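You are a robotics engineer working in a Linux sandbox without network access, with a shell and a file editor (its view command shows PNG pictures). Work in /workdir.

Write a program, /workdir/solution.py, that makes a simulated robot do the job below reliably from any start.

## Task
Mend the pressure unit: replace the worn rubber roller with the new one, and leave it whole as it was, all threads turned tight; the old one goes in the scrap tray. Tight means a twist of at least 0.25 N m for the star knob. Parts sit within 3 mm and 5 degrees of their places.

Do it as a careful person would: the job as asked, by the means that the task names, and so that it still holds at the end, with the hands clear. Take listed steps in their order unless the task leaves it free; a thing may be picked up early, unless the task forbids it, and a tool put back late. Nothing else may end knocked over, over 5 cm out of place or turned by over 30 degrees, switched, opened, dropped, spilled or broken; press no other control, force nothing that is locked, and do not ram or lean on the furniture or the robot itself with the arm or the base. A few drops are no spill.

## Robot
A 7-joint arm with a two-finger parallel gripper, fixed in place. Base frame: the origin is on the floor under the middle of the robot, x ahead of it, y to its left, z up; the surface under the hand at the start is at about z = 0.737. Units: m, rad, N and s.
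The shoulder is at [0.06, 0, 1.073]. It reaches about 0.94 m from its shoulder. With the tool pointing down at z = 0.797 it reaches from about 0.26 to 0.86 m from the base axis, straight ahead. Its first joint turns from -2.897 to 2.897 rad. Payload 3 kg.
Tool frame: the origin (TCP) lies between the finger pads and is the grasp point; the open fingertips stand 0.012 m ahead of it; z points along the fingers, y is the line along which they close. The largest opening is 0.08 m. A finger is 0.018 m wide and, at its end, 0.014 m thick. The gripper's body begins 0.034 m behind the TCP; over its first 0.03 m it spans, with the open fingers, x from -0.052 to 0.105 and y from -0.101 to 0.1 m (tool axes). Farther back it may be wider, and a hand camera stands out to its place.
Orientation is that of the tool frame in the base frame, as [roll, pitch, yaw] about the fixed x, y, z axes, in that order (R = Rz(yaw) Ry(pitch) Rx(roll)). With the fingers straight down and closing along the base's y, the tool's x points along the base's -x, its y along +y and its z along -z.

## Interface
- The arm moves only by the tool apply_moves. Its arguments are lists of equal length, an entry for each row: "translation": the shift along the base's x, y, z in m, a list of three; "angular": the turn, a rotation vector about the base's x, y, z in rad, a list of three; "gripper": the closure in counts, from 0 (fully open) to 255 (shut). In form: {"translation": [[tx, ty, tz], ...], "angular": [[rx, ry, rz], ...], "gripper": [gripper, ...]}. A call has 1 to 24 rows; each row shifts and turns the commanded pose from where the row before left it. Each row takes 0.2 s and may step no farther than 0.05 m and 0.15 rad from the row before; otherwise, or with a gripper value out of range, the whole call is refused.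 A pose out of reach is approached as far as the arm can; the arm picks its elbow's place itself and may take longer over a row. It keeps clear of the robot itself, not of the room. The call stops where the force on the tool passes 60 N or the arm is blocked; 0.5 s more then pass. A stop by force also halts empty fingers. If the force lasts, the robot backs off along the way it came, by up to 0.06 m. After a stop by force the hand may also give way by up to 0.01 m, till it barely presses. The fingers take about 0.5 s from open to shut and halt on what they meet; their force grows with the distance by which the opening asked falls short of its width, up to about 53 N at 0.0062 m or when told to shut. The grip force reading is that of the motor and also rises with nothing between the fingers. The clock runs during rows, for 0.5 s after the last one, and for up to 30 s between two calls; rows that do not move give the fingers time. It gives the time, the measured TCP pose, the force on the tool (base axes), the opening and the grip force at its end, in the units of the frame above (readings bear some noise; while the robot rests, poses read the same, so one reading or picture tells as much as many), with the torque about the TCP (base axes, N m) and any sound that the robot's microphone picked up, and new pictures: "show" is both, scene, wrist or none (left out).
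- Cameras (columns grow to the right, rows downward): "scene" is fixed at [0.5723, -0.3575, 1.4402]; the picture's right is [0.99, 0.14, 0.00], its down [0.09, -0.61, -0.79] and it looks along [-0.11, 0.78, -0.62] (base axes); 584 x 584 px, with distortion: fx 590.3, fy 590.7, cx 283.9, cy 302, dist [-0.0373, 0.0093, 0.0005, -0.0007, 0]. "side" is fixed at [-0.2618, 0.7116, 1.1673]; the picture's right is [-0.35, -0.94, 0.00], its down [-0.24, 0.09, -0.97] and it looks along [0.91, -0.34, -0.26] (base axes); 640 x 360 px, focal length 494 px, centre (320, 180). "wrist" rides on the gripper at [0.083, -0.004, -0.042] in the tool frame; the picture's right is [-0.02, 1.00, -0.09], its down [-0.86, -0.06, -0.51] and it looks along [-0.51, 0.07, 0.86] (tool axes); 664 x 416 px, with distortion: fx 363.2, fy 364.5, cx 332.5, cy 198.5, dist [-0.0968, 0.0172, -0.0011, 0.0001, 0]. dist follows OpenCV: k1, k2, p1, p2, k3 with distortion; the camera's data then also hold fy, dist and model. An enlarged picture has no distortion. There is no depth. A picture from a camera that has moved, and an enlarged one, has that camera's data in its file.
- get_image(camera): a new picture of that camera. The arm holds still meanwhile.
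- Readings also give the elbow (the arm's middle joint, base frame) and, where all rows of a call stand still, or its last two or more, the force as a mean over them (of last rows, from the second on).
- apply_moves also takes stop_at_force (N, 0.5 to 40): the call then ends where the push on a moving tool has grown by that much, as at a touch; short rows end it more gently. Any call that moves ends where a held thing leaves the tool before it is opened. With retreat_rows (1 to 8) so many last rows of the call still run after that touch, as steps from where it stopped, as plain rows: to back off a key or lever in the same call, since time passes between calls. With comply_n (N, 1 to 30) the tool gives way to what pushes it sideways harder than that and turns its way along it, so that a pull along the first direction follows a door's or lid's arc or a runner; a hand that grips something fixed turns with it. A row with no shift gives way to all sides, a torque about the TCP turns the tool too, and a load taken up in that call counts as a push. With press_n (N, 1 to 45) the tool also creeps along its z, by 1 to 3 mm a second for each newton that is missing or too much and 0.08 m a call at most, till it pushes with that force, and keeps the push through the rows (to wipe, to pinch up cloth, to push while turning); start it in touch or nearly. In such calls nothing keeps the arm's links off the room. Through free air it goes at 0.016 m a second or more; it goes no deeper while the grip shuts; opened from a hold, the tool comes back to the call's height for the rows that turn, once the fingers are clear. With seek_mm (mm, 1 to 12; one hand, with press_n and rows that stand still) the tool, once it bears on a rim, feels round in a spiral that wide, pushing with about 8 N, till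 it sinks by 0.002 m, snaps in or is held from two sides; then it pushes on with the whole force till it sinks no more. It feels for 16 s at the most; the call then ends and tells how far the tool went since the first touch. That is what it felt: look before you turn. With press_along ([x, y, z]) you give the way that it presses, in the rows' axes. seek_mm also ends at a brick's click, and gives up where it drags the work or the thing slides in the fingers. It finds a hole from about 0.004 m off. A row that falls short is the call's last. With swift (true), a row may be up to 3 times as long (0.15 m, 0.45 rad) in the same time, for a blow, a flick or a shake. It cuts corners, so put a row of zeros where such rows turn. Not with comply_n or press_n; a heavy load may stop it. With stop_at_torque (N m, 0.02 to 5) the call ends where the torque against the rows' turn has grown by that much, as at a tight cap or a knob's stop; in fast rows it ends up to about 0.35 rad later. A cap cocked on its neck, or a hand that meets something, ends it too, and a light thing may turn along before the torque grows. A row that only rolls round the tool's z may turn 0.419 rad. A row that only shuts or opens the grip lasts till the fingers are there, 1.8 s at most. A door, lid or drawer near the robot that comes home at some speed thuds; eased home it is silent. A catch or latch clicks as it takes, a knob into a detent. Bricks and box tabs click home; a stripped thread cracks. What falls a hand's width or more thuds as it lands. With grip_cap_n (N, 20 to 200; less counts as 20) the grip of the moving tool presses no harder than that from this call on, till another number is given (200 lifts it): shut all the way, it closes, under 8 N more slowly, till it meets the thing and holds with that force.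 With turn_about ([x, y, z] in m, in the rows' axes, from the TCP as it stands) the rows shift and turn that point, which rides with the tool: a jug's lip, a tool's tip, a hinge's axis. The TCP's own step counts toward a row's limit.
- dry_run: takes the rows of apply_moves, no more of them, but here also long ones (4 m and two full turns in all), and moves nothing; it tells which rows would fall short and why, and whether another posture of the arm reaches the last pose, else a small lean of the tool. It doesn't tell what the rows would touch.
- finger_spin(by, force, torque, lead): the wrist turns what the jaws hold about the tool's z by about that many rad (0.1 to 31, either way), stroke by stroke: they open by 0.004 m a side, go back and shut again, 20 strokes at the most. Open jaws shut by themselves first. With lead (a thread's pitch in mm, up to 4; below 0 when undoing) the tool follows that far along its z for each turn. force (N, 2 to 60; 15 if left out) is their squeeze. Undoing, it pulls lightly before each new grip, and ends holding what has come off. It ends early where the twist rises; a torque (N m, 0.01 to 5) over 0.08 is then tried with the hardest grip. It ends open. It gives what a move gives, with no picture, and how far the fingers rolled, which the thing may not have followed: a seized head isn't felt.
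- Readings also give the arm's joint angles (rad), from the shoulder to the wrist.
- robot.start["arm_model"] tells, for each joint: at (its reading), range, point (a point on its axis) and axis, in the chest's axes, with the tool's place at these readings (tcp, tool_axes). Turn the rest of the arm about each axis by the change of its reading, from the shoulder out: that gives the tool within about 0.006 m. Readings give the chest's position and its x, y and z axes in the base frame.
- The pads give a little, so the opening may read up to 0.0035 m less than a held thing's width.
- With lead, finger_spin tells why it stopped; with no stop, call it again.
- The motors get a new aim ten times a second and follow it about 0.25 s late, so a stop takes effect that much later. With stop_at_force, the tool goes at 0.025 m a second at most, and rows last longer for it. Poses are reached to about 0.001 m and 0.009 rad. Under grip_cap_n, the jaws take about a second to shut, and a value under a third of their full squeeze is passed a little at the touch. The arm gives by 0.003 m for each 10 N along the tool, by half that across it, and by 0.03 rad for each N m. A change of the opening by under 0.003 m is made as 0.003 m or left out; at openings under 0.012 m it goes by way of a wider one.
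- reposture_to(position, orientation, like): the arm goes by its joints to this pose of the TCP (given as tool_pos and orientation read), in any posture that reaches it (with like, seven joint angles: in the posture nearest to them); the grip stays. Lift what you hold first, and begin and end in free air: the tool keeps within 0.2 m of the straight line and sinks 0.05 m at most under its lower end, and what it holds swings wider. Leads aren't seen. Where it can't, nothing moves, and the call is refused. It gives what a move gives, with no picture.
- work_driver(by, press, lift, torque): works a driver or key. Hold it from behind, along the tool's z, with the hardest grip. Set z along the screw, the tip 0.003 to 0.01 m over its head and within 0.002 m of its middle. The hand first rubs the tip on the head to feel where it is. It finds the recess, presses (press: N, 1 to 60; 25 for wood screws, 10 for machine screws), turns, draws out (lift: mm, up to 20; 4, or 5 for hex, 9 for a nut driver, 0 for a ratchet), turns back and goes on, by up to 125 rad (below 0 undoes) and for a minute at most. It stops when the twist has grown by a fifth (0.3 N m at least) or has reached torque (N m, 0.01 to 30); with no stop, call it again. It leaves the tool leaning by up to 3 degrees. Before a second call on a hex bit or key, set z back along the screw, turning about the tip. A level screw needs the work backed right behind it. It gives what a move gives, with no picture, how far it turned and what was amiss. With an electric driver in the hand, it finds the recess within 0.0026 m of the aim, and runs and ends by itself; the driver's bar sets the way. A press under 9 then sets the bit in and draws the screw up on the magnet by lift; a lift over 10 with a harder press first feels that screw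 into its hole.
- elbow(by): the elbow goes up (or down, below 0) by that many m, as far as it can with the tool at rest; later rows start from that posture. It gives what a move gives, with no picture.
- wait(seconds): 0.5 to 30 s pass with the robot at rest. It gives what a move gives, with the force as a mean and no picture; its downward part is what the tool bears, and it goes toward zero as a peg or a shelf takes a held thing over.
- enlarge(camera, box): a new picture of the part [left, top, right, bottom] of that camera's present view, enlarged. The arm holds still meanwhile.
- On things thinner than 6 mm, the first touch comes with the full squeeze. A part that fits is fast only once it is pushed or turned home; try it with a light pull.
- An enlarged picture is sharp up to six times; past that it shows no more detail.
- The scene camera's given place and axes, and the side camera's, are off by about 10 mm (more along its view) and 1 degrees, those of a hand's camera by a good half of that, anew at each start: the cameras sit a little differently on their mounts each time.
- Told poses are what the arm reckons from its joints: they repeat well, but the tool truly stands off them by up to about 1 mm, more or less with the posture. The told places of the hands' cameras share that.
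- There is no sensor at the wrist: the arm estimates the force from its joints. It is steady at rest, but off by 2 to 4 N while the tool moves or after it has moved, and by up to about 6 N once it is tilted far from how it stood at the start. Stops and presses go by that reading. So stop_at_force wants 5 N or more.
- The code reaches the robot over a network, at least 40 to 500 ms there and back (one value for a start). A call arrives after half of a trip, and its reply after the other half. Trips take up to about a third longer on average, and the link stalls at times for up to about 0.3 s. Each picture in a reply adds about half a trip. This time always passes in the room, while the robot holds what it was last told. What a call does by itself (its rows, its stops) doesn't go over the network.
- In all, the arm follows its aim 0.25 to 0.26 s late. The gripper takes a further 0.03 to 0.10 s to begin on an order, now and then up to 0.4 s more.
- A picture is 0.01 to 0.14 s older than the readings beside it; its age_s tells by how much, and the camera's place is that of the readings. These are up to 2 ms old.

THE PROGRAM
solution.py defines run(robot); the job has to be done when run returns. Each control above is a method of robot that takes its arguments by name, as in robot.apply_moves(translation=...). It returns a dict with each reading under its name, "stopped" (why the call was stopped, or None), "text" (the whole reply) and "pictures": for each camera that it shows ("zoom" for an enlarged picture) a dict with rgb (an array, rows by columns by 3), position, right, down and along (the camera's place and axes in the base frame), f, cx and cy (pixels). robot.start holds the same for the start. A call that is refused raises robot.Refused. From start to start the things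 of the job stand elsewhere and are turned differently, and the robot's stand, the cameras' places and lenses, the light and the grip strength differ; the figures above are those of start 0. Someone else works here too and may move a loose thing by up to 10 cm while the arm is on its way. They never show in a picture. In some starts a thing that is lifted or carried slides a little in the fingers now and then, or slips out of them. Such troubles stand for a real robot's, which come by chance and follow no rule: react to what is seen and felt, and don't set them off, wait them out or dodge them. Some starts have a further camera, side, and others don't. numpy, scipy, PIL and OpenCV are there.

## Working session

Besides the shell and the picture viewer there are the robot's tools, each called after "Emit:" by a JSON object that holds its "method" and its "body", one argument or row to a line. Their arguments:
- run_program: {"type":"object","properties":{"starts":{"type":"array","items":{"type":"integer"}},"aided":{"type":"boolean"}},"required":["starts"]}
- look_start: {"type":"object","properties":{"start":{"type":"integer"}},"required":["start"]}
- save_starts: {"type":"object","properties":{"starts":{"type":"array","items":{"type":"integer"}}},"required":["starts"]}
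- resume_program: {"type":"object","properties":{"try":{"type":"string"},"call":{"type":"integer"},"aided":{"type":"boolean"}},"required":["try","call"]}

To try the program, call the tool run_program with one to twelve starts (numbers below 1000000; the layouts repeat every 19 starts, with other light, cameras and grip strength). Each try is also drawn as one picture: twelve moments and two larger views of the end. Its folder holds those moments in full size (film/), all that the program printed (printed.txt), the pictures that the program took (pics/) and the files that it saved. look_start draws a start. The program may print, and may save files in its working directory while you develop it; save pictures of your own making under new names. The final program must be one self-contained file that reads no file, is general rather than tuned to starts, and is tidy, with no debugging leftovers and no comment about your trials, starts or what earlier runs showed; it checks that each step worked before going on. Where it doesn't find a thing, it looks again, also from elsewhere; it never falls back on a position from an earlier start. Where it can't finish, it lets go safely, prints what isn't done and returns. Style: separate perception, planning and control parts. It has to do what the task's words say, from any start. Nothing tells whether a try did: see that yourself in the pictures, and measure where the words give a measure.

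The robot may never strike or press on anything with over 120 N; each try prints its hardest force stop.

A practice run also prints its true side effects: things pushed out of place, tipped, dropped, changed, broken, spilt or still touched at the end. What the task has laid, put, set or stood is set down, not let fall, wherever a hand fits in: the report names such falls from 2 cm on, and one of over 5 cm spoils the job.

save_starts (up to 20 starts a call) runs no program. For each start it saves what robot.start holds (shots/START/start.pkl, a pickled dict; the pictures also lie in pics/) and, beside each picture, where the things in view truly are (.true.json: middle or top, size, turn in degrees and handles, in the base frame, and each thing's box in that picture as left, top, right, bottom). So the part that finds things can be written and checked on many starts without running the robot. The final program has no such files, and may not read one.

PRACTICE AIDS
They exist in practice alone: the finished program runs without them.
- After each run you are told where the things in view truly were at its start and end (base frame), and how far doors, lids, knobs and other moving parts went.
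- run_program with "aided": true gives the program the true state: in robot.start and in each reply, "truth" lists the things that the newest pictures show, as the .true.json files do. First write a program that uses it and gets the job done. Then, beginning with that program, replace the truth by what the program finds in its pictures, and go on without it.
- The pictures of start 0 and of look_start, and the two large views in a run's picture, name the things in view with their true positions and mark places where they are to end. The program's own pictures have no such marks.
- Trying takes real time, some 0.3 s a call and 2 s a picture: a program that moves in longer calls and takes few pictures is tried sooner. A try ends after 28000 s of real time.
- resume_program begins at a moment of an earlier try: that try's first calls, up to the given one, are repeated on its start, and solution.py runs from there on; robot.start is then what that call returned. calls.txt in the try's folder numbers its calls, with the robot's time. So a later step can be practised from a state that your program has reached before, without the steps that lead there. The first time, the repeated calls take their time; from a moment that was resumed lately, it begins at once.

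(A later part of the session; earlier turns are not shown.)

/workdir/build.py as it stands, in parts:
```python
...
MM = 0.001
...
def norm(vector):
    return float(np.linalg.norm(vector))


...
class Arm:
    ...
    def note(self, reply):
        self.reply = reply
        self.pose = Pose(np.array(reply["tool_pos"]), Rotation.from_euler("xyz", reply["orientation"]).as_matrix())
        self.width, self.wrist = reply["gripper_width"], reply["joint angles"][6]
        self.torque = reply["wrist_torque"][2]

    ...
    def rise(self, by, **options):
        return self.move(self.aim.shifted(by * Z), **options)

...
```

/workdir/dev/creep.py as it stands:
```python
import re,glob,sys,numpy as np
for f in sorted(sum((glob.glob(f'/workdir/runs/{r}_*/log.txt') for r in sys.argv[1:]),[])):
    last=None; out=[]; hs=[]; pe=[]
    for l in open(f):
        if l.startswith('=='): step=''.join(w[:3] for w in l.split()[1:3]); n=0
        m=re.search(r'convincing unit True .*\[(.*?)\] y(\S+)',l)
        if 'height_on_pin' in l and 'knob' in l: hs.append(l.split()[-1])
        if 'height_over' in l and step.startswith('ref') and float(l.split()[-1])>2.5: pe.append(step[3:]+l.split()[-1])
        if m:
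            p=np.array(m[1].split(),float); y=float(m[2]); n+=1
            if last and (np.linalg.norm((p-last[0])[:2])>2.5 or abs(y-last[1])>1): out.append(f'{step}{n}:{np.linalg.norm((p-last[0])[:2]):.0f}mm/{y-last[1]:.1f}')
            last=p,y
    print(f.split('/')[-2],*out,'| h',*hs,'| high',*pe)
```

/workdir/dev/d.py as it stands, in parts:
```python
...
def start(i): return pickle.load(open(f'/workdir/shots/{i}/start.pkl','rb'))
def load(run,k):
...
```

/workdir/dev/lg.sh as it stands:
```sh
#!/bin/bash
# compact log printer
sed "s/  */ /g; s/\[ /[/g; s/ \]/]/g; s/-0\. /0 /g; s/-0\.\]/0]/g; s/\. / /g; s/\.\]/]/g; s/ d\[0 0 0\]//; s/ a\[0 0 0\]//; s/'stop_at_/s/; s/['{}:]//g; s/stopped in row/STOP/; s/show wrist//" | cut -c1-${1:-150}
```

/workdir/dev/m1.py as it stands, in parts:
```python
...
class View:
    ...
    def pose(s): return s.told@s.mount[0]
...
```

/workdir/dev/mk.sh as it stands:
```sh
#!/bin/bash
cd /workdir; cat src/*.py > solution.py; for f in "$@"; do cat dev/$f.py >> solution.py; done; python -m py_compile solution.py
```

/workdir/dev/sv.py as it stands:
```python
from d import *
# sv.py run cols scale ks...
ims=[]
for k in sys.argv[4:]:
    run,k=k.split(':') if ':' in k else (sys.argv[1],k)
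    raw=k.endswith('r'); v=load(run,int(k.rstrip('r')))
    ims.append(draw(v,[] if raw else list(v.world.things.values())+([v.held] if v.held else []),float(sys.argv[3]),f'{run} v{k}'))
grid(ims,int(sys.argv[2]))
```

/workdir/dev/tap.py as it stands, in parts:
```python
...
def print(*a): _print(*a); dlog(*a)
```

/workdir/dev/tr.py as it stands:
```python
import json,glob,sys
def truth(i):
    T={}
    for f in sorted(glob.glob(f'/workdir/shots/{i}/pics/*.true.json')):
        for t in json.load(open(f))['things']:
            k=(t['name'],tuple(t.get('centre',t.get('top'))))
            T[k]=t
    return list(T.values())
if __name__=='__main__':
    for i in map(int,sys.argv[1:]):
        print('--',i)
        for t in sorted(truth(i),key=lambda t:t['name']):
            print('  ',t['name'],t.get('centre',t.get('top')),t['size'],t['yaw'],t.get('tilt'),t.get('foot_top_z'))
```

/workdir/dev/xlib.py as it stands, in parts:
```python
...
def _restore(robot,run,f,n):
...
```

Emit:
{"method": "resume_program", "body": {
  "try": "023_start100",
  "call": 398,
  "aided": true
}}

```text
start 100: the program ran to its end; ended at 826 s after 86 calls; force stops 0; side effects: pu knob1 is still touched; picture: runs/025_start100/film.png
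truly, at the start (base frame, m): new roller middle [0.386, 0.622, 0.749], turned -45.0 degrees; steel roller middle [0.184, 0.614, 0.774], turned 3.0 degrees; steel roller middle [0.23, 0.617, 0.774], turned 3.0 degrees; bridge plate middle [0.176, 0.614, 0.806], turned 3.0 degrees; finger guard middle [0.176, 0.614, 0.806], turned 3.0 degrees; star knob middle [0.082, 0.609, 0.829], turned -161.0 degrees; star knob middle [0.27, 0.619, 0.828], turned 3.0 degrees; worn rubber roller middle [0.126, 0.611, 0.767], turned 3.0 degrees; scrap top [0.531, 0.594, 0.735], turned -11.0 degrees; roller base middle [0.176, 0.614, 0.779], turned 3.0 degrees
truly, at the end (base frame, m): new roller middle [0.127, 0.601, 0.767], turned -94.0 degrees; steel roller middle [0.183, 0.586, 0.774], turned -15.0 degrees; steel roller middle [0.227, 0.574, 0.774], turned -15.0 degrees; bridge plate middle [0.175, 0.588, 0.806], turned -15.0 degrees; finger guard middle [0.175, 0.589, 0.806], turned -15.0 degrees; star knob middle [0.085, 0.613, 0.828], turned -57.0 degrees; star knob middle [0.284, 0.499, 0.745], turned -138.0 degrees; worn rubber roller middle [0.535, 0.608, 0.754], turned 60.0 degrees; scrap top [0.531, 0.594, 0.735], turned -11.0 degrees; roller base middle [0.175, 0.588, 0.779], turned -15.0 degrees; roller leaflet middle [0.289, 0.93, 0.864], turned 11.0 degrees
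(2, 2)
68 [-0.11, -0.12, -0.11, -0.1, -0.11] 16 35.4 21.5 (-3, 2)
63 [-0.18, -0.13, -0.14, -0.19, -0.1] 15 35.4 22.3 (-7, 2)
59 [-0.03, -0.05, -0.1, -0.02, -0.04] 15 35.4 22.3 (-12, 2)
54 [0.21, 0.27, 0.25, 0.13, 0.24] 16 35.4 21.7 (-16, 2)
50 [0.18, 0.16, 0.09, 0.05, 0.06] 17 35.4 21.9 (-21, 2)
45 [0.15, 0.0, -0.07, 0.02, -0.05] 16 35.3 22.1 (-25, 2)
41 [0.25, -0.03, 0.18, 0.0, -0.01] 15 35.3 22.1 (-30, 2)
36 [0.15, 0.01, 0.07, 0.21, 0.17] 14 35.3 22.0 (-34, 2)
31 [0.46, 0.11, 0.17, 0.01, 0.12] 12 35.4 21.7 (-38, 2)
27 [0.38, 0.12, 0.0, -0.09, -0.14] 13 35.3 22.0 (-40, 0)
22 [0.36, 0.27, 0.12, 0.19, 0.0] 11 35.3 21.6 (-41, -3)
18 [0.07, -0.03, 0.03, -0.1, 0.03] 11 35.3 22.2 (-42, -7)
13 [0.2, 0.03, -0.01, -0.04, 0.02] 12 35.3 21.6 (-42, -11)
9 [0.11, 0.04, 0.05, -0.04, -0.06] 11 35.3 21.6 (-42, -15)
cpu 1 calls 484 pics 23
```

```bash
cd /workdir && cat > dev/x1.py <<'E'
def _run(robot):
    j=_restore(robot,'023_start100','v042.pkl',398); a=j.arm; a.opening=0
    def rel():
        T=robot.get_image(camera='wrist')['truth']; b=[t['yaw'] for t in T if 'base' in t['name']][0]
        k=min((t for t in T if 'knob' in t['name']),key=lambda t:norm(a.pose.p-t['centre']))['yaw']; return int(k-b),int(b)
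    print(rel())
    a.rise(5*MM)
    for tq in (0.15,0.25,0.3,0.4):
        r=robot.finger_spin(by=1.0,torque=tq,lead=1.25); a.note(r)
        print(tq,rel(),[l[:230] for l in r['text'].split('\n') if not l.split(':')[0] in r],r['stopped'])
E
dev/mk.sh tap xlib x1
```

```text
(no output)
```

Emit:
{"method": "resume_program", "body": {
  "try": "023_start100",
  "call": 398,
  "aided": true
}}

```text
start 100: the program ran to its end; ended at 807 s after 10 calls; force stops 0; side effects: pu base was pushed out of place; the hand isn't clear of pu bridge; picture: runs/026_start100/film.png
truly, at the start (base frame, m): new roller middle [0.386, 0.622, 0.749], turned -45.0 degrees; steel roller middle [0.184, 0.614, 0.774], turned 3.0 degrees; steel roller middle [0.23, 0.617, 0.774], turned 3.0 degrees; bridge plate middle [0.176, 0.614, 0.806], turned 3.0 degrees; finger guard middle [0.176, 0.614, 0.806], turned 3.0 degrees; star knob middle [0.082, 0.609, 0.829], turned -161.0 degrees; star knob middle [0.27, 0.619, 0.828], turned 3.0 degrees; worn rubber roller middle [0.126, 0.611, 0.767], turned 3.0 degrees; scrap top [0.531, 0.594, 0.735], turned -11.0 degrees; roller base middle [0.176, 0.614, 0.779], turned 3.0 degrees
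truly, at the end (base frame, m): new roller middle [0.114, 0.579, 0.767], turned -126.0 degrees; steel roller middle [0.152, 0.537, 0.774], turned -47.0 degrees; steel roller middle [0.184, 0.503, 0.774], turned -47.0 degrees; bridge plate middle [0.147, 0.542, 0.806], turned -47.0 degrees; finger guard middle [0.148, 0.542, 0.806], turned -47.0 degrees; star knob middle [0.084, 0.611, 0.828], turned -91.0 degrees; star knob middle [0.283, 0.491, 0.745], turned -121.0 degrees; worn rubber roller middle [0.535, 0.608, 0.754], turned 60.0 degrees; scrap top [0.531, 0.594, 0.735], turned -11.0 degrees; roller base middle [0.147, 0.542, 0.779], turned -47.0 degrees; roller leaflet middle [0.289, 0.93, 0.864], turned 11.0 degrees
(2, 2)
0.15 (-24, 2) [] the twist at the wrist rose to the torque asked for
0.25 (-32, 2) [] the twist at the wrist rose to the torque asked for
0.3 (-35, 2) [] the twist at the wrist rose to the torque asked for
0.4 (-44, -47) [] None
cpu 0 calls 408 pics 8
```

```bash
cd /workdir && grep -l finger_spin runs/*/calls.txt; for f in $(grep -l finger_spin runs/*/calls.txt | head -4); do d=$(dirname $f); echo $d; grep finger_spin $d/solution.py | cut -c1-150; grep -B1 finger_spin $f | tr '\n' ' ' | cut -c1-300; echo; grep -i -E "roll|twist|stroke" $d/printed.txt | cut -c1-220 | head -6; done
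```

```text
runs/003_start0/calls.txt
runs/026_start100/calls.txt
runs/003_start0
    a.last=robot.finger_spin(by=-6.28,force=30,lead=-3); print(a.last['text']); a.sync()
        a.last=robot.finger_spin(by=-6.28,force=30,lead=-3); print(a.last['text']); a.sync()
7 7.6 s enlarge 8 33.1 s finger_spin 9 33.2 s enlarge 10 68.6 s finger_spin 11 68.7 s enlarge 12 104.1 s finger_spin 13 104.2 s enlarge 14 140.3 s finger_spin 15 140.4 s enlarge 16 176.0 s finger_spin 17 176.1 s enlarge 18 210.0 s finger_spin 

    [('star knob', [0.45, 0.518, 0.832], 87.0, 0, [0.819, 0.846]), ('star knob', [0.569, 0.38, 0.833], -106.0, 0, [0.819, 0.846]), ('roller base', [0.51, 0.449, 0.784], -49.0, 0, [0.737, 0.831])]
    [('star knob', [0.45, 0.518, 0.832], 87.0, 0, [0.819, 0.846]), ('star knob', [0.569, 0.38, 0.833], -106.0, 0, [0.819, 0.846]), ('roller base', [0.51, 0.449, 0.784], -49.0, 0, [0.737, 0.831])]
    [('star knob', [0.45, 0.518, 0.832], 87.0, 0, [0.819, 0.846]), ('star knob', [0.569, 0.38, 0.833], -106.0, 0, [0.819, 0.846]), ('roller base', [0.51, 0.449, 0.784], -49.0, 0, [0.737, 0.831])]
fingers rolled: -6.283
strokes: 3
    [('star knob', [0.45, 0.518, 0.834], 87.0, 0, [0.82, 0.847]), ('star knob', [0.569, 0.38, 0.833], -106.0, 0, [0.819, 0.846]), ('roller base', [0.51, 0.449, 0.784], -49.0, 0, [0.737, 0.831])]
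runs/026_start100
        r=robot.finger_spin(by=1.0,torque=tq,lead=1.25); a.note(r)
400 753.4 s apply_moves 401 765.9 s finger_spin 402 766.0 s get_image 403 778.6 s finger_spin 404 778.7 s get_image 405 791.2 s finger_spin 406 791.3 s get_image 407 806.4 s finger_spin 

0.15 (-24, 2) [] the twist at the wrist rose to the torque asked for
0.25 (-32, 2) [] the twist at the wrist rose to the torque asked for
0.3 (-35, 2) [] the twist at the wrist rose to the torque asked for
```

```bash
cd /workdir && python dev/creep.py 023 | cut -c1-230; sed -n '1,40p' runs/023_start107/log.txt | grep -E "#" | grep -v "n1 d" | bash dev/lg.sh 130; python - <<'E'
import pickle
s=pickle.load(open('/workdir/shots/0/start.pkl','rb')); print(s['arm_model'])
E
```

```text
023_start100 reffir3:125mm/-88.2 refsec3:206mm/37.3 refsec4:3mm/0.2 | h -0.04 -0.75 5.54 -1.23 6.09 -0.33 | high
023_start101 | h -0.57 1.08 5.19 -0.98 5.1 None -0.53 | high new16.2
023_start102 reffir2:4mm/-2.0 | h 0.34 -0.29 None None None 7.73 0.26 7.51 0.2 | high
023_start103 reffir3:167mm/-52.6 | h -0.11 -0.98 5.19 None None None | high
023_start104 setsec1:4mm/0.1 refsec1:3mm/0.0 | h 0.51 -0.33 5.68 -1.15 6.77 -0.54 | high new3.2 new3.7 new3.8
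023_start105 | h 0.19 1.93 6.05 0.03 6.16 -0.13 | high
023_start106 setsec1:4mm/-0.2 refcol1:3mm/-0.1 reffir3:3mm/-1.7 refsec1:5mm/0.0 refsec3:10mm/-5.1 | h -2.01 -1.53 3.77 None -1.07 4.15 None 0.95 | high new53.2
023_start107 | h 1.09 0.92 0.67 0.8 1.27 0.74 | high
023_start108 | h 0.35 -0.3 5.45 -1.32 6.41 -0.77 | high new2.8 new3.5 new3.8 fir3.7 fir3.2 fir3.7
023_start109 | h -0.67 1.14 5.94 -0.94 6.12 -1.17 | high
 #1 t17 n17 d[357 222.1 74.4] a[0.1 -0.1 82.3] g0 -> p[-93.3 409.9 1122.1] y-157.9 F[-1.1 -1.3 0.1] T-0.09 w80.0 q0.70 
 #3 t34 n15 d[198.8 238.7 -155] a[5 -10.2 9.1] g0 -> p[-8.3 511 1122] y-153.9 F[-0.4 -1.7 0.6] T-0.16 w80.0 q0.44 
 #5 t36 n13 d[176.8 184.9 -143.9] a[-10.1 7.6 56.7] g0 -> p[-7.8 511.8 1122] y-153.9 F[-0.7 -1.6 0.5] T0.01 w80.0 q0.44 
 #7 t38 n12 d[164.4 89.6 -170.7] a[14.4 -10 56.7] g0 -> p[-7.9 511.7 1122] y-153.9 F[-0.7 -1.8 0.5] T0.01 w80.0 q0.44 
 #9 t40 n20 d[233.2 158.9 -162] a[10.3 -0.6 119.7] g0 -> p[-7.9 511.7 1122] y-153.9 F[-0.8 -1.7 0.4] T0.01 w80.0 q0.44 
 #11 t42 n14 d[115.5 135.7 0] a[0.6 0 107.8] g0 -> p[-7.9 511.7 1122] y-153.9 F[-0.7 -1.7 0.3] T0.01 w80.0 q0.44 
 #12 t43 n13 d[74.2 87.2 -149.5] a[0 0.4 69.3] g0 -> p[-7.9 511.7 1122] y-153.9 F[-0.7 -1.7 0.4] T0.01 w80.0 q0.44 
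 #14 t45 n16 d[88.6 121.6 0] a[3.1 0.1 127.4] g0 -> p[-7.2 512.6 1122.1] y-153.4 F[-0.8 -1.6 0.4] T0.08 w80.0 q0.43 
 #15 t46 n16 d[66.5 91.2 -149.5] a[-1 2.4 95.5] g0 -> p[-5.9 514.2 1122.1] y-151.3 F[-0.7 -2.7 0.1] T-0.1 w80.0 q0.40 
 #17 t50 n11 d[-3.4 -31.4 -26.4] a[-3.8 2 73.1] g0 -> p[-6 514.1 1122.1] y-149.8 F[-0.8 -2.3 -0.2] T-0.05 w80.0 q0.37 
 #19 t52 n13 d[357.2 5.2 -26.4] a[-3.2 3.2 33.4] g0 -> p[-5.9 514.1 1122] y-149.9 F[-0.9 -2.4 -0.1] T-0.05 w80.0 q0.37 
 #21 t60 n14 d[61.3 168.1 -228.4] a[-3.8 2.4 60.3] g0 -> p[-5.1 515 1122] y-149.4 F[-1.2 -2.6 -0.2] T-0.15 w80.0 q0.36 
{'at': [1.27112, -0.32062, 0.18064, 2.35445, 0.06336, 1.1041, 1.41389], 'range': [[-2.86234, 2.86234], [-1.72788, 1.72788], [-2.86234, 2.86234], [0.10472, 3.03687], [-2.86234, 2.86234], [-0.57596, 3.12414], [-3.64774, 2.07694]], 'point': [[0.06, 0.0, 0.0], [0.06, 0.0, 0.0], [0.0306, -0.0952, 0.2999], [0.0392, -0.0172, 0.3255], [0.0933, 0.3589, 0.2261], [0.0933, 0.3589, 0.2261], [0.107, 0.4458, 0.1191]], 'axis': [[0.0, 0.0, 1.0], [-0.9555, 0.2951, 0.0], [-0.093, -0.3011, 0.949], [-0.9902, 0.1274, -0.0566], [0.1392, 0.882, -0.4502], [-0.9878, 0.1559, -0.0002], [0.0001, -0.0004, -1.0]], 'slides': [False, False, False, False, False, False, False], 'tcp': [0.107, 0.4458, 0.0191], 'tool_axes': [[-1.0, -0.0003, -0.0001], [-0.0003, 1.0, -0.0004], [0.0001, -0.0004, -1.0]]}
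```

```bash
cd /workdir && cat > dev/x1.py <<'E'
def _run(robot):
    s=robot.start; print(s['tool_pos'],s['orientation'],s['joint angles'],s['elbow'])
    kw=dict(translation=[[0.02,0.024,0]]*8,angular=[[0,0,0.05]]*8,gripper=[0]*8)
    r=robot.dry_run(**kw); print(r.keys(),r['text'])
    r=robot.apply_moves(**kw); print(r.keys(),r['text'],r['stopped'])
E
dev/mk.sh tap xlib x1
```

```text
(no output)
```

Emit:
{"method": "resume_program", "body": {
  "try": "023_start107",
  "call": 1
}}

```text
start 107: the program ran to its end; ended at 19 s after 2 calls; force stops 0; side effects: none; picture: runs/027_start107/film.png
truly, at the start (base frame, m): new roller middle [0.357, 0.59, 0.751], turned 162.0 degrees; steel roller middle [0.16, 0.696, 0.776], turned 6.0 degrees; steel roller middle [0.205, 0.701, 0.776], turned 6.0 degrees; bridge plate middle [0.152, 0.696, 0.808], turned 6.0 degrees; finger guard middle [0.152, 0.696, 0.808], turned 6.0 degrees; star knob middle [0.059, 0.686, 0.831], turned 125.0 degrees; star knob middle [0.245, 0.706, 0.83], turned 6.0 degrees; worn rubber roller middle [0.103, 0.69, 0.769], turned 6.0 degrees; scrap top [0.481, 0.695, 0.737], turned 3.0 degrees
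truly, at the end (base frame, m): new roller middle [0.357, 0.59, 0.751], turned 162.0 degrees; steel roller middle [0.16, 0.696, 0.776], turned 6.0 degrees; steel roller middle [0.205, 0.701, 0.776], turned 6.0 degrees; bridge plate middle [0.152, 0.696, 0.808], turned 6.0 degrees; finger guard middle [0.152, 0.696, 0.808], turned 6.0 degrees; star knob middle [0.059, 0.686, 0.831], turned 125.0 degrees; star knob middle [0.245, 0.706, 0.83], turned 6.0 degrees; worn rubber roller middle [0.103, 0.69, 0.769], turned 6.0 degrees; scrap top [0.481, 0.695, 0.737], turned 3.0 degrees
[-0.0933, 0.4099, 1.1221] [3.14, 0.002, -2.756] [0.307, -1.311, 1.03, 2.224, 1.021, 1.81, 0.698] [-0.2419, -0.0211, 1.1949]
dict_keys(['stopped', 'text', 'would fall short', 'pictures']) would fall short: row 4, 5, 6, 7, 8 (row 4: the arm would meet the robot's body; short by 0.018 m and 0.035 rad; another posture of the arm reaches the last pose)
dict_keys(['stopped', 'text', 'clock', 'tool_pos', 'orientation', 'ft_force', 'wrist_torque', 'gripper_width', 'grasp_force', 'joint angles', 'elbow', 'out of reach, approached as far as the arm can', "joints allow a turn about the tool's z of", 'chest position', 'chest axes', 'pictures']) clock: 19.4
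tool_pos: [-0.0244, 0.4922, 1.1223]
orientation: [3.141, -0.004, -2.587]
ft_force: [-0.8, -2.9, 0.5]
wrist_torque: [0.17, -0.2, -0.06]
gripper_width: 0.08
grasp_force: 0.0
joint angles: [-0.127, -1.44, 1.054, 2.019, 1.206, 1.97, 0.332]
elbow: [-0.236, 0.1101, 1.155]
out of reach, approached as far as the arm can: row 4 (row 4: the arm would meet the robot's body; short by 0.018 m and 0.035 rad)
joints allow a turn about the tool's z of: [0.0, -0.175]
chest position: [-0.0, 0.0002, 1.0728]
chest axes: [[1.0, -0.0001, 0.0], [0.0001, 1.0, 0.0], [0.0, 0.0, 1.0]] None
cpu 0 calls 2 pics 0
```

Emit:
{"method": "save_starts", "body": {
  "starts": [107]
}}

```text
shots/107: start.pkl, pics/000_scene.true.json, pics/000_wrist.true.json, pics/000_side.true.json
```

```bash
cd /workdir && python - <<'E'
import pickle,glob
for f in sorted(glob.glob('shots/*/start.pkl'),key=lambda f:int(f.split('/')[1])):
    s=pickle.load(open(f,'rb')); print(f.split('/')[1],s['tool_pos'],s['orientation'][2],s['joint angles'])
E
```

```text
0 [0.107, 0.4458, 1.0922] 3.141 [1.271, -0.321, 0.18, 2.354, 0.063, 1.105, 1.414]
1 [0.4349, 0.2596, 1.0421] 3.141 [0.585, -0.241, 0.021, 2.416, 0.005, 0.965, 0.6]
2 [0.005, 0.3834, 1.0552] 3.141 [1.173, -0.545, 0.508, 2.587, 0.293, 1.059, 1.471]
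3 [0.0972, 0.3715, 1.0749] 3.141 [1.306, -0.552, 0.154, 2.595, 0.091, 1.094, 1.395]
4 [0.3091, 0.4402, 1.1165] -3.141 [1.049, -0.155, 0.007, 2.129, 0.0, 1.169, 1.056]
5 [0.002, 0.4541, 1.0532] -3.136 [0.866, -0.353, 0.789, 2.382, 0.288, 1.033, 1.468]
6 [-0.0897, 0.4144, 1.073] 3.141 [1.518, -0.347, 0.374, 2.41, 0.143, 1.061, 1.803]
7 [0.4444, 0.0892, 1.1262] -3.141 [0.325, -0.511, -0.084, 2.435, -0.042, 1.218, 0.265]
8 [0.179, 0.3412, 1.0184] -3.141 [1.225, -0.515, 0.01, 2.724, 0.005, 0.932, 1.23]
9 [0.3886, 0.4034, 1.0392] -3.142 [0.878, -0.047, 0.009, 2.211, 0.0, 0.977, 0.888]
10 [-0.0437, 0.3823, 1.0816] 3.14 [1.339, -0.529, 0.452, 2.515, 0.248, 1.122, 1.628]
11 [0.0977, -0.4413, 1.0779] 3.142 [-1.456, -0.319, -0.028, 2.396, -0.01, 1.065, -1.478]
12 [-0.0084, 0.449, 1.0666] 3.142 [0.871, -0.396, 0.796, 2.372, 0.318, 1.075, 1.471]
13 [0.3944, 0.3294, 1.0534] -3.141 [0.775, -0.213, 0.002, 2.356, 0.0, 0.998, 0.778]
14 [0.3871, 0.3389, 1.1228] -3.142 [0.771, -0.265, 0.03, 2.227, 0.009, 1.182, 0.798]
15 [0.3099, 0.466, 1.086] 3.142 [1.047, -0.066, 0.031, 2.108, 0.003, 1.101, 1.077]
16 [-0.0913, 0.4769, 1.0862] -3.142 [0.967, -0.241, 0.86, 2.203, 0.204, 1.103, 1.719]
17 [0.0002, 0.4035, 1.0644] -3.141 [1.037, -0.52, 0.634, 2.51, 0.339, 1.089, 1.442]
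18 [0.3472, 0.1669, 1.1136] -3.142 [0.478, -0.719, 0.04, 2.615, 0.028, 1.248, 0.499]
19 [0.2175, 0.3034, 1.0516] -3.141 [1.08, -0.634, 0.01, 2.721, 0.007, 1.054, 1.086]
107 [-0.1894, 0.3501, 1.0479] -3.141 [0.974, -0.759, 1.087, 2.438, 0.709, 1.218, 1.63]
```

```bash
cd /workdir && awk '/== refit new/,/== refit collar/' runs/023_start106/log.txt | tail -22 | bash dev/lg.sh 120; awk '/== refit first/,/== scrap/' runs/023_start106/log.txt | grep -E "^==|stopped|height_on|convincing (unit|.*knob)|^  v" | bash dev/lg.sh 115 | tail -42; grep calibrate runs/023_start106/log.txt | cut -c1-200
```

```text
 #192 t437 n1 d[0.2 0.1 -0.1] a[0.2 0 0.3] g255 -> p[404.4 -392.2 855.7] y71.7 F[-3.2 -2.2 -0.5] T0.06 w49.8 q0.73 
 #193 t438 n1 d[-0.5 0 0.1] a[0.2 0 0] g255 -> p[403.5 -392.4 855.7] y71.7 F[-2.9 -1.9 -0.4] T0.09 w49.8 q0.72 
 #194 t440 n23 d[0 0 -68.7] g255 sforce 10 -> p[403.1 -392 845.5] y71.7 F[-4.6 -1.8 1.7] T0.18 w49.8 q0.69 STOP 6 the fo
 * height_over 1.5
 #195 t441 n1 g255  -> p[403 -392 845.3] y71.7 F[-4.4 -2.1 0.7] T0.18 w49.8 q0.69 
 v26 
 * see_load 0.95 [-0.1 0.1 0] [0 0.3 0]
 * height_over 53.2
 #196 t444 n13 g255 press_n 8 -> p[402.9 -391.8 835.8] y71.9 F[-1.8 -0.6 -0.8] T0.24 w49.8 q0.67 
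 #197 t448 n17 d[0 0 -48.7] g255 sforce 10 -> p[403.5 -391.8 788.4] y71.9 F[-4.3 0.8 4.4] T0.3 w49.8 q0.58 
 * height_over -3.7
 * height_over -3.7
 #198 t450 n2 g59 -> p[403.5 -391.7 788.4] y71.9 F[-2.3 -0.5 -1] T0.28 w61.9 q0.58 
 #199 t452 n3 d[0 0 45] g59 -> p[403.3 -391.5 830.9] y71.9 F[-2.9 -0.6 -0.4] T-0.08 w61.9 q0.66 
 #200 t453 n2 g255 -> p[403.4 -391.8 830.9] y71.9 F[-2.9 -0.7 -0.2] T-0.08 w0.0 q0.66 
 #201 t456 n9 d[26.9 -30.6 15.2] a[0.3 0.1 59.3] g59 -> p[430.2 -422.2 847.1] y131.2 F[-4.8 -1.7 0.1] T0.2 w61.0 q-0.24 
 #202 t457 n1 g59  -> p[430.2 -422.2 847] y131.0 F[-4.9 -1.5 0.2] T0.21 w61.0 q-0.24 
 v27 
 * convincing unit True q0.74 c1.00 [377.7 -432.4 737.4] y-123.94 t0.0 s0.918
 * convincing new roller True q0.82 c0.93 [404.4 -392.8 755] y-125.62 t0.0 s0.918
 * height_on_pin new roller -2.46
== refit collar call 202 t 457
 #285 t606 n9 d[0 0 -24.4] g255 sforce 10 -> p[426.6 -356.2 849.7] y-58.7 F[-1.9 -2.5 0.9] T0.19 w34.2 q-2.99 STOP 
 v40 
 * convincing unit True q0.61 c1.00 [376.5 -431.6 738.2] y-123.90 t0.0 s0.918
 * convincing first star knob True q0.48 c0.94 [426.7 -356.9 823.2] y-130.06 t0.0 s0.918
 * height_on_pin first star knob 3.77
 #346 t773 n23 d[0 0 -0.3] a[0 0 -79] g255 storque 0.35 -> p[429.5 -358.3 842.1] y-153.5 F[-3.7 0.6 7.3] T0.31 w34.
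 v41 
 * convincing unit True q0.77 c1.00 [378 -433.7 738] y-125.58 t0.0 s0.918
 * convincing first star knob False q0.34 c0.92 [430.3 -360.5 818.3] y-126.56 t0.0 s0.918
 * height_on_pin first star knob None
 v42 
 * convincing unit True q0.80 c1.00 [378.7 -432.9 738.8] y-125.69 t0.0 s0.918
 * convincing first star knob True q0.88 c0.99 [431.2 -359.8 818.4] y-117.69 t0.0 s0.918
 * height_on_pin first star knob -1.07
== refit second star knob call 357 t 788
 v43 
 * convincing second star knob False q0.33 c0.94 [250.7 -402.1 739.8] y86.39 t0.0 s0.918
 * convincing second star knob False q0.47 c0.93 [249.6 -400.5 739.8] y69.54 t0.0 s0.918
 * convincing second star knob False q0.41 c0.96 [247.9 -401.4 740] y83.28 t0.0 s0.918
 * convincing second star knob False q0.32 c0.95 [249.4 -401.2 740.2] y57.74 t0.0 s0.918
 v44 
 * convincing second star knob True q0.97 c0.99 [252.6 -402.4 739.9] y69.59 t0.0 s0.918
 v45 
 * convincing unit True q0.67 c1.00 [376 -437 738.5] y-125.68 t0.0 s0.918
 #376 t826 n9 d[0 0 -24.4] g255 sforce 10 -> p[323.7 -509.5 849.7] y-77.1 F[-2.6 0.2 0.9] T0.23 w34.2 q-3.09 STOP 8
 v46 
 * convincing unit True q0.65 c1.00 [375.6 -437.2 738.6] y-125.77 t0.0 s0.918
 * convincing second star knob True q0.46 c0.89 [323 -510.2 823.6] y-120.95 t0.0 s0.918
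 * height_on_pin second star knob 4.15
 #436 t990 n24 d[0 0 -0.3] a[0 0 -82.5] g255 storque 0.35 -> p[323.6 -511.2 841.1] y-159.1 F[-2.8 -3 0.7] T-0.04 w3
 v47 
 * convincing unit False q0.21 c1.00 [376.5 -439.9 740] y-126.41 t0.0 s0.918
 * convincing unit True q0.70 c1.00 [381.7 -445.1 738.7] y-130.85 t0.0 s0.918
 v48 
 * convincing unit True q0.71 c1.00 [381.6 -445.4 738.7] y-130.83 t0.0 s0.918
 * convincing second star knob False q0.39 c0.93 [322.7 -513.4 818.1] y-108.68 t0.0 s0.918
 * height_on_pin second star knob None
 v49 
 * convincing unit True q0.75 c1.00 [382.1 -445 739.6] y-130.85 t0.0 s0.918
 * convincing second star knob True q0.57 c0.98 [323.3 -513 820.4] y-106.37 t0.0 s0.918
 * height_on_pin second star knob 0.95
== scrap worn roller call 462 t 1034
  * calibrate [-9.3  1.7 -9.9] [ 3.  -9.8  7.3] [ 373.9 -431.1  740. ] y56.96 t0.0 s0.918 [0.67, 0.7, 0.78, 0.57, 0.69, 0.83, 0.59]
```

```bash
cd /workdir && cat dev/t10.py | head -30; cat src/d_view.py
```

```text
from d import *
def job(run,k,i):
    v=load(run,k); w=v.world
    for j in (7,6,0):
        s=load(run,j); s.pose=s.told@Pose(*v.st['mount']); w.note_bare(s)
    v.neutral=s.middle_tone
    h=Hand(v.tool.inverse()@v.pose); h.holds,h.load=v.holds,v.load
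    return v,w,h,Planner(w,h,Reach(start(i)))
if __name__=='__main__':
  for i in (2,9,12):
    v,w,h,p=job(f'013_start{i}',18,i); r=p.reach
    b=w.body(WORN); h.take(WORN,b,p.grasp(WORN,b)); w.set_fitted(w.fitted-{WORN})
    s=p.scrap_place(); print(i,r.shoulder,norm((s.p-r.shoulder)[:2]),w.things[TRAY].pose.inward(s.p),r.span,r.hand_length,r.hand_offset)
    for t in np.arange(0,12,2)*np.pi/12:
        tool=r.leaned(s.turned(t*Z)@h.load.pose.inverse()); palm,f=h.bodies(tool,p.opening(WORN))[:2]
        print('  ',round(r.spare(tool),3),r.allows(tool),round(np.arccos(-tool.R[2,2]),2),[(n[:4],round(x.gap(o,.012)*1000,1)) for x in (palm,f) for n,o in w.things.items() if x.gap(o,.012)<.012])
# ====================================================================== perception

def vivid(colours):
    """The same brightness with twice the colour contrast."""
    return 2 * colours - colours.mean(-1, keepdims=True)


class View:
    """A picture with its camera model. `cover` holds bodies that block the sight, such as the hand."""

    def __init__(self, picture, mount=ORIGIN, cover=(), neutral=None):
        axes = np.column_stack([picture[key] for key in ("right", "down", "along")])
        self.told = Pose(np.array(picture["position"], float), spin(spin_of(axes)))
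        self.pose = self.told @ mount
        self.cover = list(cover)
        self.focal = np.array([picture["f"], picture.get("fy", picture["f"])])
        self.centre = np.array([picture["cx"], picture["cy"]]) - 0.5
        self.distortion = np.array(picture.get("dist", np.zeros(5)), float)
        self.rgb = picture["rgb"]
        self.light = cv2.GaussianBlur(self.rgb.astype(np.float32), (0, 0), 0.7) + 25
        self.log = np.log(self.light)
        self.tone = vivid(self.log)
        self.middle_tone = np.median(self.log[::4, ::4], axis=(0, 1))
        self.neutral = self.middle_tone if neutral is None else neutral

    def project(self, points, pose=None):
        local = (pose or self.pose).inward(points)
        x, y = np.moveaxis((local[..., :2] / np.maximum(local[..., 2:], MM)).clip(-1.6, 1.6), -1, 0)
        k1, k2, p1, p2, k3 = self.distortion
        r2 = x * x + y * y
        gain = 1 + r2 * (k1 + r2 * (k2 + r2 * k3))
        bent = [x * gain + 2 * p1 * x * y + p2 * (r2 + 2 * x * x), y * gain + p1 * (r2 + 2 * y * y) + 2 * p2 * x * y]
        return np.stack(bent, -1) * self.focal + self.centre

    def on_plane(self, pixels, z):
        """Where the rays through these pixels meet the level plane at height z."""
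        flat = ((np.asarray(pixels, float) - self.centre) / self.focal).reshape(-1, 1, 2)
        flat = cv2.undistortPoints(flat, np.eye(3), self.distortion)[:, 0]
        rays = np.c_[flat, np.ones(len(flat))] @ self.pose.R.T
        return self.pose.p + rays * ((z - self.pose.p[2]) / np.minimum(rays[:, 2:], -0.01))

    def pixel_size(self, point):
        return max(self.pose.inward(point)[2], 0.03) / self.focal[0]

    def frames(self, pixels, margin=3):
        return np.all((pixels > margin) & (pixels < np.array(self.rgb.shape[1::-1]) - 1 - margin), axis=-1)

    def sees(self, points, others):
        seen = self.frames(self.project(points))
        for body in [*others, *self.cover]:
            seen[seen] = ~body.hides(points[seen], self.pose.p)
        return seen

    def read(self, image, pixels, *layer):
        column, row = np.moveaxis(np.rint(pixels).astype(int), -1, 0)
        return image[(row.clip(0, image.shape[0] - 1), column.clip(0, image.shape[1] - 1), *layer)]

    def outline(self, body, others):
        """The body's visible edge points, their pixels and the edges' normals in the picture."""
        points, tangents = body.outline(self.pose.p)
        seen = self.sees(points, [body, *others])
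        pixels = self.project(points[seen])
        along = normalised(self.project(points[seen] + 0.1 * MM * tangents[seen]) - pixels)
        return points[seen], pixels, np.c_[-along[:, 1], along[:, 0]]

    @cached_property
    def slopes(self):
        """How fast the tone changes at each pixel, in eight directions."""
        across, down = (cv2.Sobel(self.tone, cv2.CV_32F, *order) / 8 for order in ((1, 0), (0, 1)))
        angles = (np.arange(8) * np.pi / 8).astype(np.float32)
        return np.dstack([np.linalg.norm(np.cos(a) * across + np.sin(a) * down, axis=2) for a in angles])

    @cached_property
    def grain(self):
        return float(np.median(self.slopes[::4, ::4]))

    def certainty(self, slope):
        return np.clip((slope - 2 * self.grain) / (0.03 + 2 * self.grain), 0, 1)

    def edges_near(self, pixels, normals, reach):
        """How far along each normal the likeliest edge lies, and how certain it is."""
        steps = np.arange(-reach - 1.5, reach + 1.6, 0.5)
        line = pixels[:, None] + steps[:, None] * normals[:, None]
        aside = np.c_[normals[:, 1], -normals[:, 0]][:, None]
        light = np.mean([cv2.remap(self.light, (line + k * aside).astype(np.float32), None, cv2.INTER_CUBIC,
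                                   borderMode=cv2.BORDER_REPLICATE) for k in (-1, 0, 1)], axis=0)
        slope = np.linalg.norm(vivid((light[:, 2:] - light[:, :-2]) / light.mean(1, keepdims=True)), axis=2)
        before, peak, after, steps = slope[:, :-2], slope[:, 1:-1], slope[:, 2:], steps[2:-2]
        merit = ((peak >= before) & (peak > after)) * (np.minimum(peak, 0.15) + 0.1 * peak)
        best = np.arange(len(pixels)), np.argmax(merit * np.exp(-(steps / reach) ** 2), axis=1)
        bend = np.maximum(2 * peak[best] - before[best] - after[best], 1e-6)
        offsets = steps[best[1]] + np.clip(0.25 * (after[best] - before[best]) / bend, -0.5, 0.5)
        return offsets, self.certainty(peak[best]) * (merit[best] > 0)

    def edge_maps(self, spread):
        """For eight directions, whether such an edge is within `spread` pixels; clutter counts less."""
        maps = self.certainty(self.slopes - np.roll(self.slopes, 4, axis=2))
        maps = cv2.dilate(maps, cv2.getStructuringElement(cv2.MORPH_ELLIPSE, (2 * spread + 1,) * 2))
        return cv2.blur(maps - 0.6 * maps.mean(2, keepdims=True), (spread | 1,) * 2)

    @cached_property
    def busy(self):
        """The pixels that are not part of a smooth surface; small specks don't count."""
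        fine, coarse = (cv2.GaussianBlur(self.tone, (0, 0), sigma) for sigma in (1.0, 3.0))
        detail = cv2.GaussianBlur(np.linalg.norm(fine - coarse, axis=2), (0, 0), 1.5)
        rough = detail > 0.003 + 2 * np.percentile(detail, 30)
        _, patches, stats, _ = cv2.connectedComponentsWithStats(rough.astype(np.uint8))
        return (rough & (stats[:, 2:4].max(1) >= 16)[patches]).astype(np.uint8)

    def coloured(self, colour):
        """The pixels of this colour, judged against the table's tone, `neutral`."""
        exposure = np.mean(self.middle_tone - self.neutral)
        red, green, blue = np.moveaxis(self.log - self.neutral - exposure, -1, 0)
        masks = {"red": red - green > 0.25, "blue": blue - red > 0.35, "dark": green < -0.25}
        return masks.get(colour, np.ones(red.shape, bool)).astype(np.uint8)


def freedoms(shifts=(), turns=(), growth=0.0):
    """The ways in which a body may change, as columns of (shift, turn, growth); length is likely size."""
    ways = [[*shift, 0, 0, 0, 0] for shift in shifts] + [[0, 0, 0, *turn, 0] for turn in turns]
    return np.array(ways + [[0] * 6 + [growth]]).T


SLIDING = freedoms([0.01 * X, 0.01 * Y], [0.1 * Z])
FLOATING = freedoms([0.01 * X, 0.01 * Y, 1.5 * MM * Z], [0.1 * Z])
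SLIDING_AND_SIZE = freedoms([0.01 * X, 0.01 * Y], [0.1 * Z], 0.03)
ANY_WAY = freedoms(0.01 * np.eye(3), 0.05 * np.eye(3))
TUMBLING = freedoms(0.02 * np.eye(3), 0.4 * np.eye(3))


def changed(body, change):
    return Body(body.shape, body.pose.turned(change[3:6]).shifted(change[:3]), body.scale * (1 + change[6]))


def edge_equations(view, body, others, reach):
    """Offsets from the outline to the picture's edges, their weights, and how body and camera act on them."""
    points, pixels, normals = view.outline(body, others)
    if len(points) == 0:
        return np.zeros(0), np.zeros(0), np.zeros((0, 7)), np.zeros((0, 6))
    pull = np.stack([np.sum((view.project(points + 1e-5 * axis) - pixels) * normals, 1) / 1e-5 for axis in (X, Y, Z)], 1)
    lever = points - body.pose.p
    by_body = np.c_[pull, np.cross(lever, pull), np.sum(lever * pull, 1)]
    by_camera = -np.c_[pull @ view.pose.R, np.cross(points - view.pose.p, pull) @ view.pose.R]
    return *view.edges_near(pixels, normals, reach), by_body, by_camera


def robust_step(effects, offsets, weights, reach, so_far):
    """The step that best explains the offsets, heedless of outliers, with a weak pull back to the start."""
    step = np.zeros(len(so_far))
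    for round_ in range(8):
        tolerance = max(0.4, 0.6 * reach * 0.7 ** round_)
        trust = weights / (1 + ((offsets - effects @ step) / tolerance) ** 2) ** 2
        step = np.linalg.solve(effects.T @ (effects * trust[:, None]) + 4 * np.eye(len(step)),
                               effects.T @ (trust * offsets) - 4 * so_far)
    return step


def joint_equations(views, body, others, reach):
    return map(np.concatenate, zip(*(edge_equations(view, body, others, reach) for view in views)))


def fit(views, body, ways, others=(), reaches=(8, 5, 3, 2)):
    """The body, changed in the given ways till its outline lies on the edges in the pictures."""
    total = np.zeros(ways.shape[1])
    for reach in reaches:
        offsets, weights, by_body, _ = joint_equations(views, body, others, reach)
        step = robust_step(by_body @ ways, offsets, weights, reach, total)
        body, total = changed(body, ways @ step), total + step
    return body


def support(view, body, others=()):
    """The share of the body's outline that lies on edges of the picture; its worst direction counts half."""
    _, pixels, normals = view.outline(body, others)
    if len(pixels) < 20:
        return 0.0
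    tolerance = float(np.clip(0.5 * MM / view.pixel_size(body.middle), 1.2, 2.5))
    offsets, weights = view.edges_near(pixels, normals, 3)
    edges = pixels + offsets[:, None] * normals
    aligned = view.read(view.slopes, edges, direction_of(normals)) > 0.8 * view.read(view.slopes, edges).max(1)
    hits = weights * aligned * (np.abs(offsets) < tolerance)
    facing = (normals @ circle(1, 16)[:8].T) ** 4 + 1e-3
    return float(hits.mean() + np.min(hits @ facing / facing.sum(0))) / 2


def visible_share(view, body, others=()):
    """How much of the body's outline is in the picture and not behind other things."""
    points = body.outline(view.pose.p)[0]
    return float(view.sees(points, others).mean())


def ranked(view, bodies, others=()):
    """The bodies as (support, body), the best first."""
    return sorted(((support(view, body, others), body) for body in bodies), key=lambda entry: -entry[0])


def direction_of(normals):
    return np.rint(np.arctan2(normals[:, 1], normals[:, 0]) * 8 / np.pi).astype(int) % 8


def colour_share(view, body, colour, others=()):
    """The share of the body's visible surface that shows this colour."""
    points = body.skin + 4 * MM * normalised(body.middle - body.skin)
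    points = points[view.sees(points, others)]
    return float(view.read(view.coloured(colour), view.project(points)).mean()) if len(points) else 0.0


def likely_places(view, body, radius, symmetry, others, admits, count=5):
    """The body, slid by up to `radius` and turned, at the places where its outline best matches edges."""
    pixel = view.pixel_size(body.middle)
    stride = max(min(body.size / 25, 0.01), 2.5 * pixel)
    maps = view.edge_maps(int(np.clip(round(0.7 * stride / pixel), 2, 15)))
    ticks = np.arange(-radius, radius + stride, stride)
    shifts = np.array([(x, y, 0) for x in ticks for y in ticks if np.hypot(x, y) <= radius])
    shifts = shifts[view.frames(view.project(body.middle + shifts)) & admits(body.middle + shifts)]
    if len(shifts) == 0:
        return []
    tiles = np.unique(np.round(shifts / (0.25 * pixel * view.focal[0])), axis=0, return_inverse=True)[1].ravel()
    yaws = np.linspace(-symmetry / 2, symmetry / 2, max(1, round(symmetry * body.size / 2 / stride)), endpoint=False)
    found = []
    for tile, yaw in product(range(tiles.max() + 1), yaws):
        nearby = shifts[tiles == tile]
        trial = body.at(body.pose.turned(yaw * Z, body.middle).shifted(nearby.mean(0)))
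        points, _, normals = view.outline(trial, ())
        if len(points) >= 20:
            few = slice(None, None, len(points) // 120 + 1)
            pixels = view.project(points[few] + (nearby - nearby.mean(0))[:, None])
            scores = np.mean(view.read(maps, pixels, direction_of(normals[few])) * view.frames(pixels), axis=1)
            trial = trial.at(trial.pose.shifted(nearby[scores.argmax()] - nearby.mean(0)))
            found.append((scores.max(), trial))
    places = []
    for _, trial in sorted(found, key=lambda entry: -entry[0]):
        distinct = all(np.abs(trial.corners - place.corners).max() > 3 * stride for place in places)
        if distinct and all(other.distance(trial.middle[None])[0] > 0 for other in others):
            places.append(trial)
        if len(places) == count:
            break
    return places


def search(view, body, radius, symmetry, others=(), ways=SLIDING, admits=lambda middles: True):
    """Fitted candidates for the body within `radius` of where it is, as (support, body), the best first."""
    reach = int(np.clip(min(body.size / 25, 0.01) / view.pixel_size(body.middle), 5, 24))
    reaches, fitted = (reach, reach, reach // 2 + 2, 4, 3, 2), []
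    for place in likely_places(view, body, radius, symmetry, others, admits):
        slid = fit([view], place, SLIDING, others, (reach + 3, *reaches))
        fits = [fit([view], place, ways, others, reaches), fit([view], slid, ways, others, (3, 2))]
        fitted.append(ranked(view, fits, others)[0][1])
    return ranked(view, fitted, others)


def triangulate(view, second, body, others):
    """A body found in one view, placed along the line of sight by a second one; gives (support, body)."""
    maps, sight = second.edge_maps(3), normalised(body.middle - view.pose.p)

    def match(trial):
        _, pixels, normals = second.outline(trial, others)
        return second.read(maps, pixels, direction_of(normals)).sum()

    body = max((body.at(body.pose.shifted(step * sight)) for step in np.arange(-0.048, 0.05, 0.004)), key=match)
    body = fit([view, second], body, TUMBLING, others, (16, 12, 8, 5, 3, 2) if body.size > 0.1 else (6, 5, 4, 3, 2, 2))
    return min(support(view, body, others), support(second, body, others)), body
```

```bash
cd /workdir && dev/mk.sh && cat dev/d.py | head -40; grep -h calibrate runs/023_*/log.txt runs/019_*/log.txt | bash dev/lg.sh 200 | cut -c13-; python dev/sv.py 023_start106 2 1 1 3 40 47
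```

```text
import glob,pickle,sys,time,json
sys.path.insert(0,'/workdir/dev')
exec(compile(''.join(open(f).read() for f in sorted(glob.glob('/workdir/src/*.py'))),'/workdir/build.py','exec'))
open('/workdir/build.py','w').write(''.join(open(f).read() for f in sorted(glob.glob('/workdir/src/*.py'))))
from PIL import Image
from tr import truth
np.set_printoptions(precision=2,suppress=True,linewidth=200)
def draw(v,bodies,k=1,text=''):
    im=cv2.resize(v.rgb,None,fx=k,fy=k,interpolation=cv2.INTER_CUBIC if k>=1 else cv2.INTER_AREA)
    for b in bodies:
        P,px,n=v.outline(b,[o for o in bodies if o is not b])
        for p in px:
            q=np.round((p+0.5)*k-0.5).astype(int); cv2.circle(im,tuple(q.tolist()),int(k>=1),(255,0,255),-1)
    cv2.putText(im,text,(3,12),0,0.45,(0,255,255),1)
    return im
def grid(ims,cols,out='/workdir/view/a.png'):
    h=max(i.shape[0] for i in ims); w=max(i.shape[1] for i in ims)
    W=np.zeros((h*((len(ims)+cols-1)//cols),w*cols,3),np.uint8)
    for j,i in enumerate(ims): W[h*(j//cols):h*(j//cols)+i.shape[0],w*(j%cols):w*(j%cols)+i.shape[1]]=i
    Image.fromarray(W).save(out)
def start(i): return pickle.load(open(f'/workdir/shots/{i}/start.pkl','rb'))
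def load(run,k):
    st=pickle.load(open(glob.glob(f'/workdir/runs/{run}/v{k:03d}.pkl')[0],'rb'))
    w=World(); w.table,w.axle,w.fitted=st['table'],st['axle'],st['fitted']
    def B(n,b):
        sh=PARTS[n].shape if n in PARTS else unit_shape(w.axle,w.fitted) if n==UNIT else leaflet_shape() if n==LEAFLET else tray_shape(*(b[3][:2]/MM))
        return Body(sh,Pose(b[0],b[1]),b[2])
    w.things={n:B(n,b) for n,b in st['things'].items()}
    pic={**st['pic'],'rgb':cv2.imdecode(st['pic']['rgb'],1)}; tool=Pose(*st['tool'])
    v=View(pic,Pose(*st['mount']),[Body(finger_shape(round(st['width']/MM)),tool)])
    v.tool,v.world,v.st=tool,w,st; v.holds=st['holds']; v.load=v.held=None
    if st['load']: v.load=B(st['holds'],st['load']); v.held=v.load.at(tool@v.load.pose)
    return v
 [1.8 -1.8 -0.4] [1.8 -5.8 -4.9] [175.9 613.8 731.2] y3.16 t0.0 s0.954 [0.72, 0.78, 0.86, 0.81, 0.64, 0.77, 0.87]
 [-1.5 0.1 4.1] [5.1 -5.8 -4.4] [108.8 560.7 738.4] y10.17 t0.0 s0.947 [0.77, 0.77, 0.79, 0.86, 0.71, 0.86]
 [-3 -3.2 8] [0.3 3 11.6] [469.1 430.6 734.4] y-35.36 t0.0 s0.974 [0.69, 0.72, 0.73, 0.56, 0.76, 0.82, 0.8]
 [-0.2 1 13] [11.6 1.7 -1.8] [168.1 544.3 733.7] y-2.73 t0.0 s0.942 [0.78, 0.75, 0.83, 0.87, 0.81, 0.83]
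 [-1.5 -2.8 -6.5] [-8.1 11.7 -26.4] [600.8 442.4 744.1] y-43.73 t0.0 s0.974 [0.76, 0.68, 0.79, 0.38, 0.8, 0.63]
 [4.4 4 -12.2] [8 2.4 -1.8] [261.4 715.2 730.4] y-13.30 t0.0 s0.928 [0.76, 0.69, 0.8, 0.84, 0.78, 0.68, 0.86]
 [-9.3 1.7 -9.9] [3 -9.8 7.3] [373.9 -431.1 740] y56.96 t0.0 s0.918 [0.67, 0.7, 0.78, 0.57, 0.69, 0.83, 0.59]
 [3.7 1.7 2.8] [2 -10.8 5.6] [147.4 692 743.7] y6.12 t0.0 s0.944 [0.82, 0.85, 0.86, 0.85, 0.85, 0.86, 0.8]
 [-2.2 -1.4 12.9] [7.2 2.1 -8.2] [469.2 516.6 739.3] y-58.30 t0.0 s0.951 [0.79, 0.8, 0.86, 0.84, 0.88, 0.84, 0.77]
 [2 -1.8 3.8] [-1.5 -0.7 -0.5] [108.3 707.7 736] y13.80 t0.0 s0.943 [0.74, 0.72, 0.79, 0.88, 0.75, 0.83, 0.82]
 [3.6 4.9 -2.9] [8 -6.9 11.2] [372.9 -430.7 737.5] y56.88 t0.0 s0.932 [0.69, 0.7, 0.78, 0.64, 0.71, 0.66]
 [-3.5 -2.3 -14.7] [-3.1 14.3 -2.7] [469.9 516.5 738.9] y-58.21 t0.0 s0.948 [0.8, 0.87, 0.83, 0.88, 0.88, 0.83, 0.82]
 [-2.4 -6 0.1] [-4.4 0 10.7] [108.4 707.7 735] y13.62 t0.0 s0.942 [0.75, 0.76, 0.82, 0.79, 0.7, 0.84, 0.83]
 [1.1 2.2 -11.1] [5.3 -6.3 -4.5] [189 620.1 750.9] y-5.57 t0.0 s0.991 [0.8, 0.84, 0.85, 0.85, 0.81, 0.89, 0.87]
 [1.4 -4.1 -15.1] [-12.5 -2.7 -2.5] [80.1 677.8 746] y6.36 t0.0 s0.958 [0.75, 0.76, 0.76, 0.84, 0.79, 0.73, 0.84]
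 [4 -5.2 -8.2] [-3.5 4.8 5.2] [163.4 522.3 735.9] y7.47 t0.0 s0.927 [0.72, 0.75, 0.75, 0.87, 0.78, 0.68, 0.88]
 [2.1 3.6 3.8] [-7.5 -13.4 3] [271.4 632.1 730.5] y-21.81 t0.0 s0.988 [0.77, 0.8, 0.82, 0.76, 0.83]
 [-0.6 -4.2 1.8] [-16.5 8.7 -3.3] [167.8 543 732.5] y-2.41 t0.0 s0.945 [0.75, 0.83, 0.79, 0.92, 0.73, 0.76]
```

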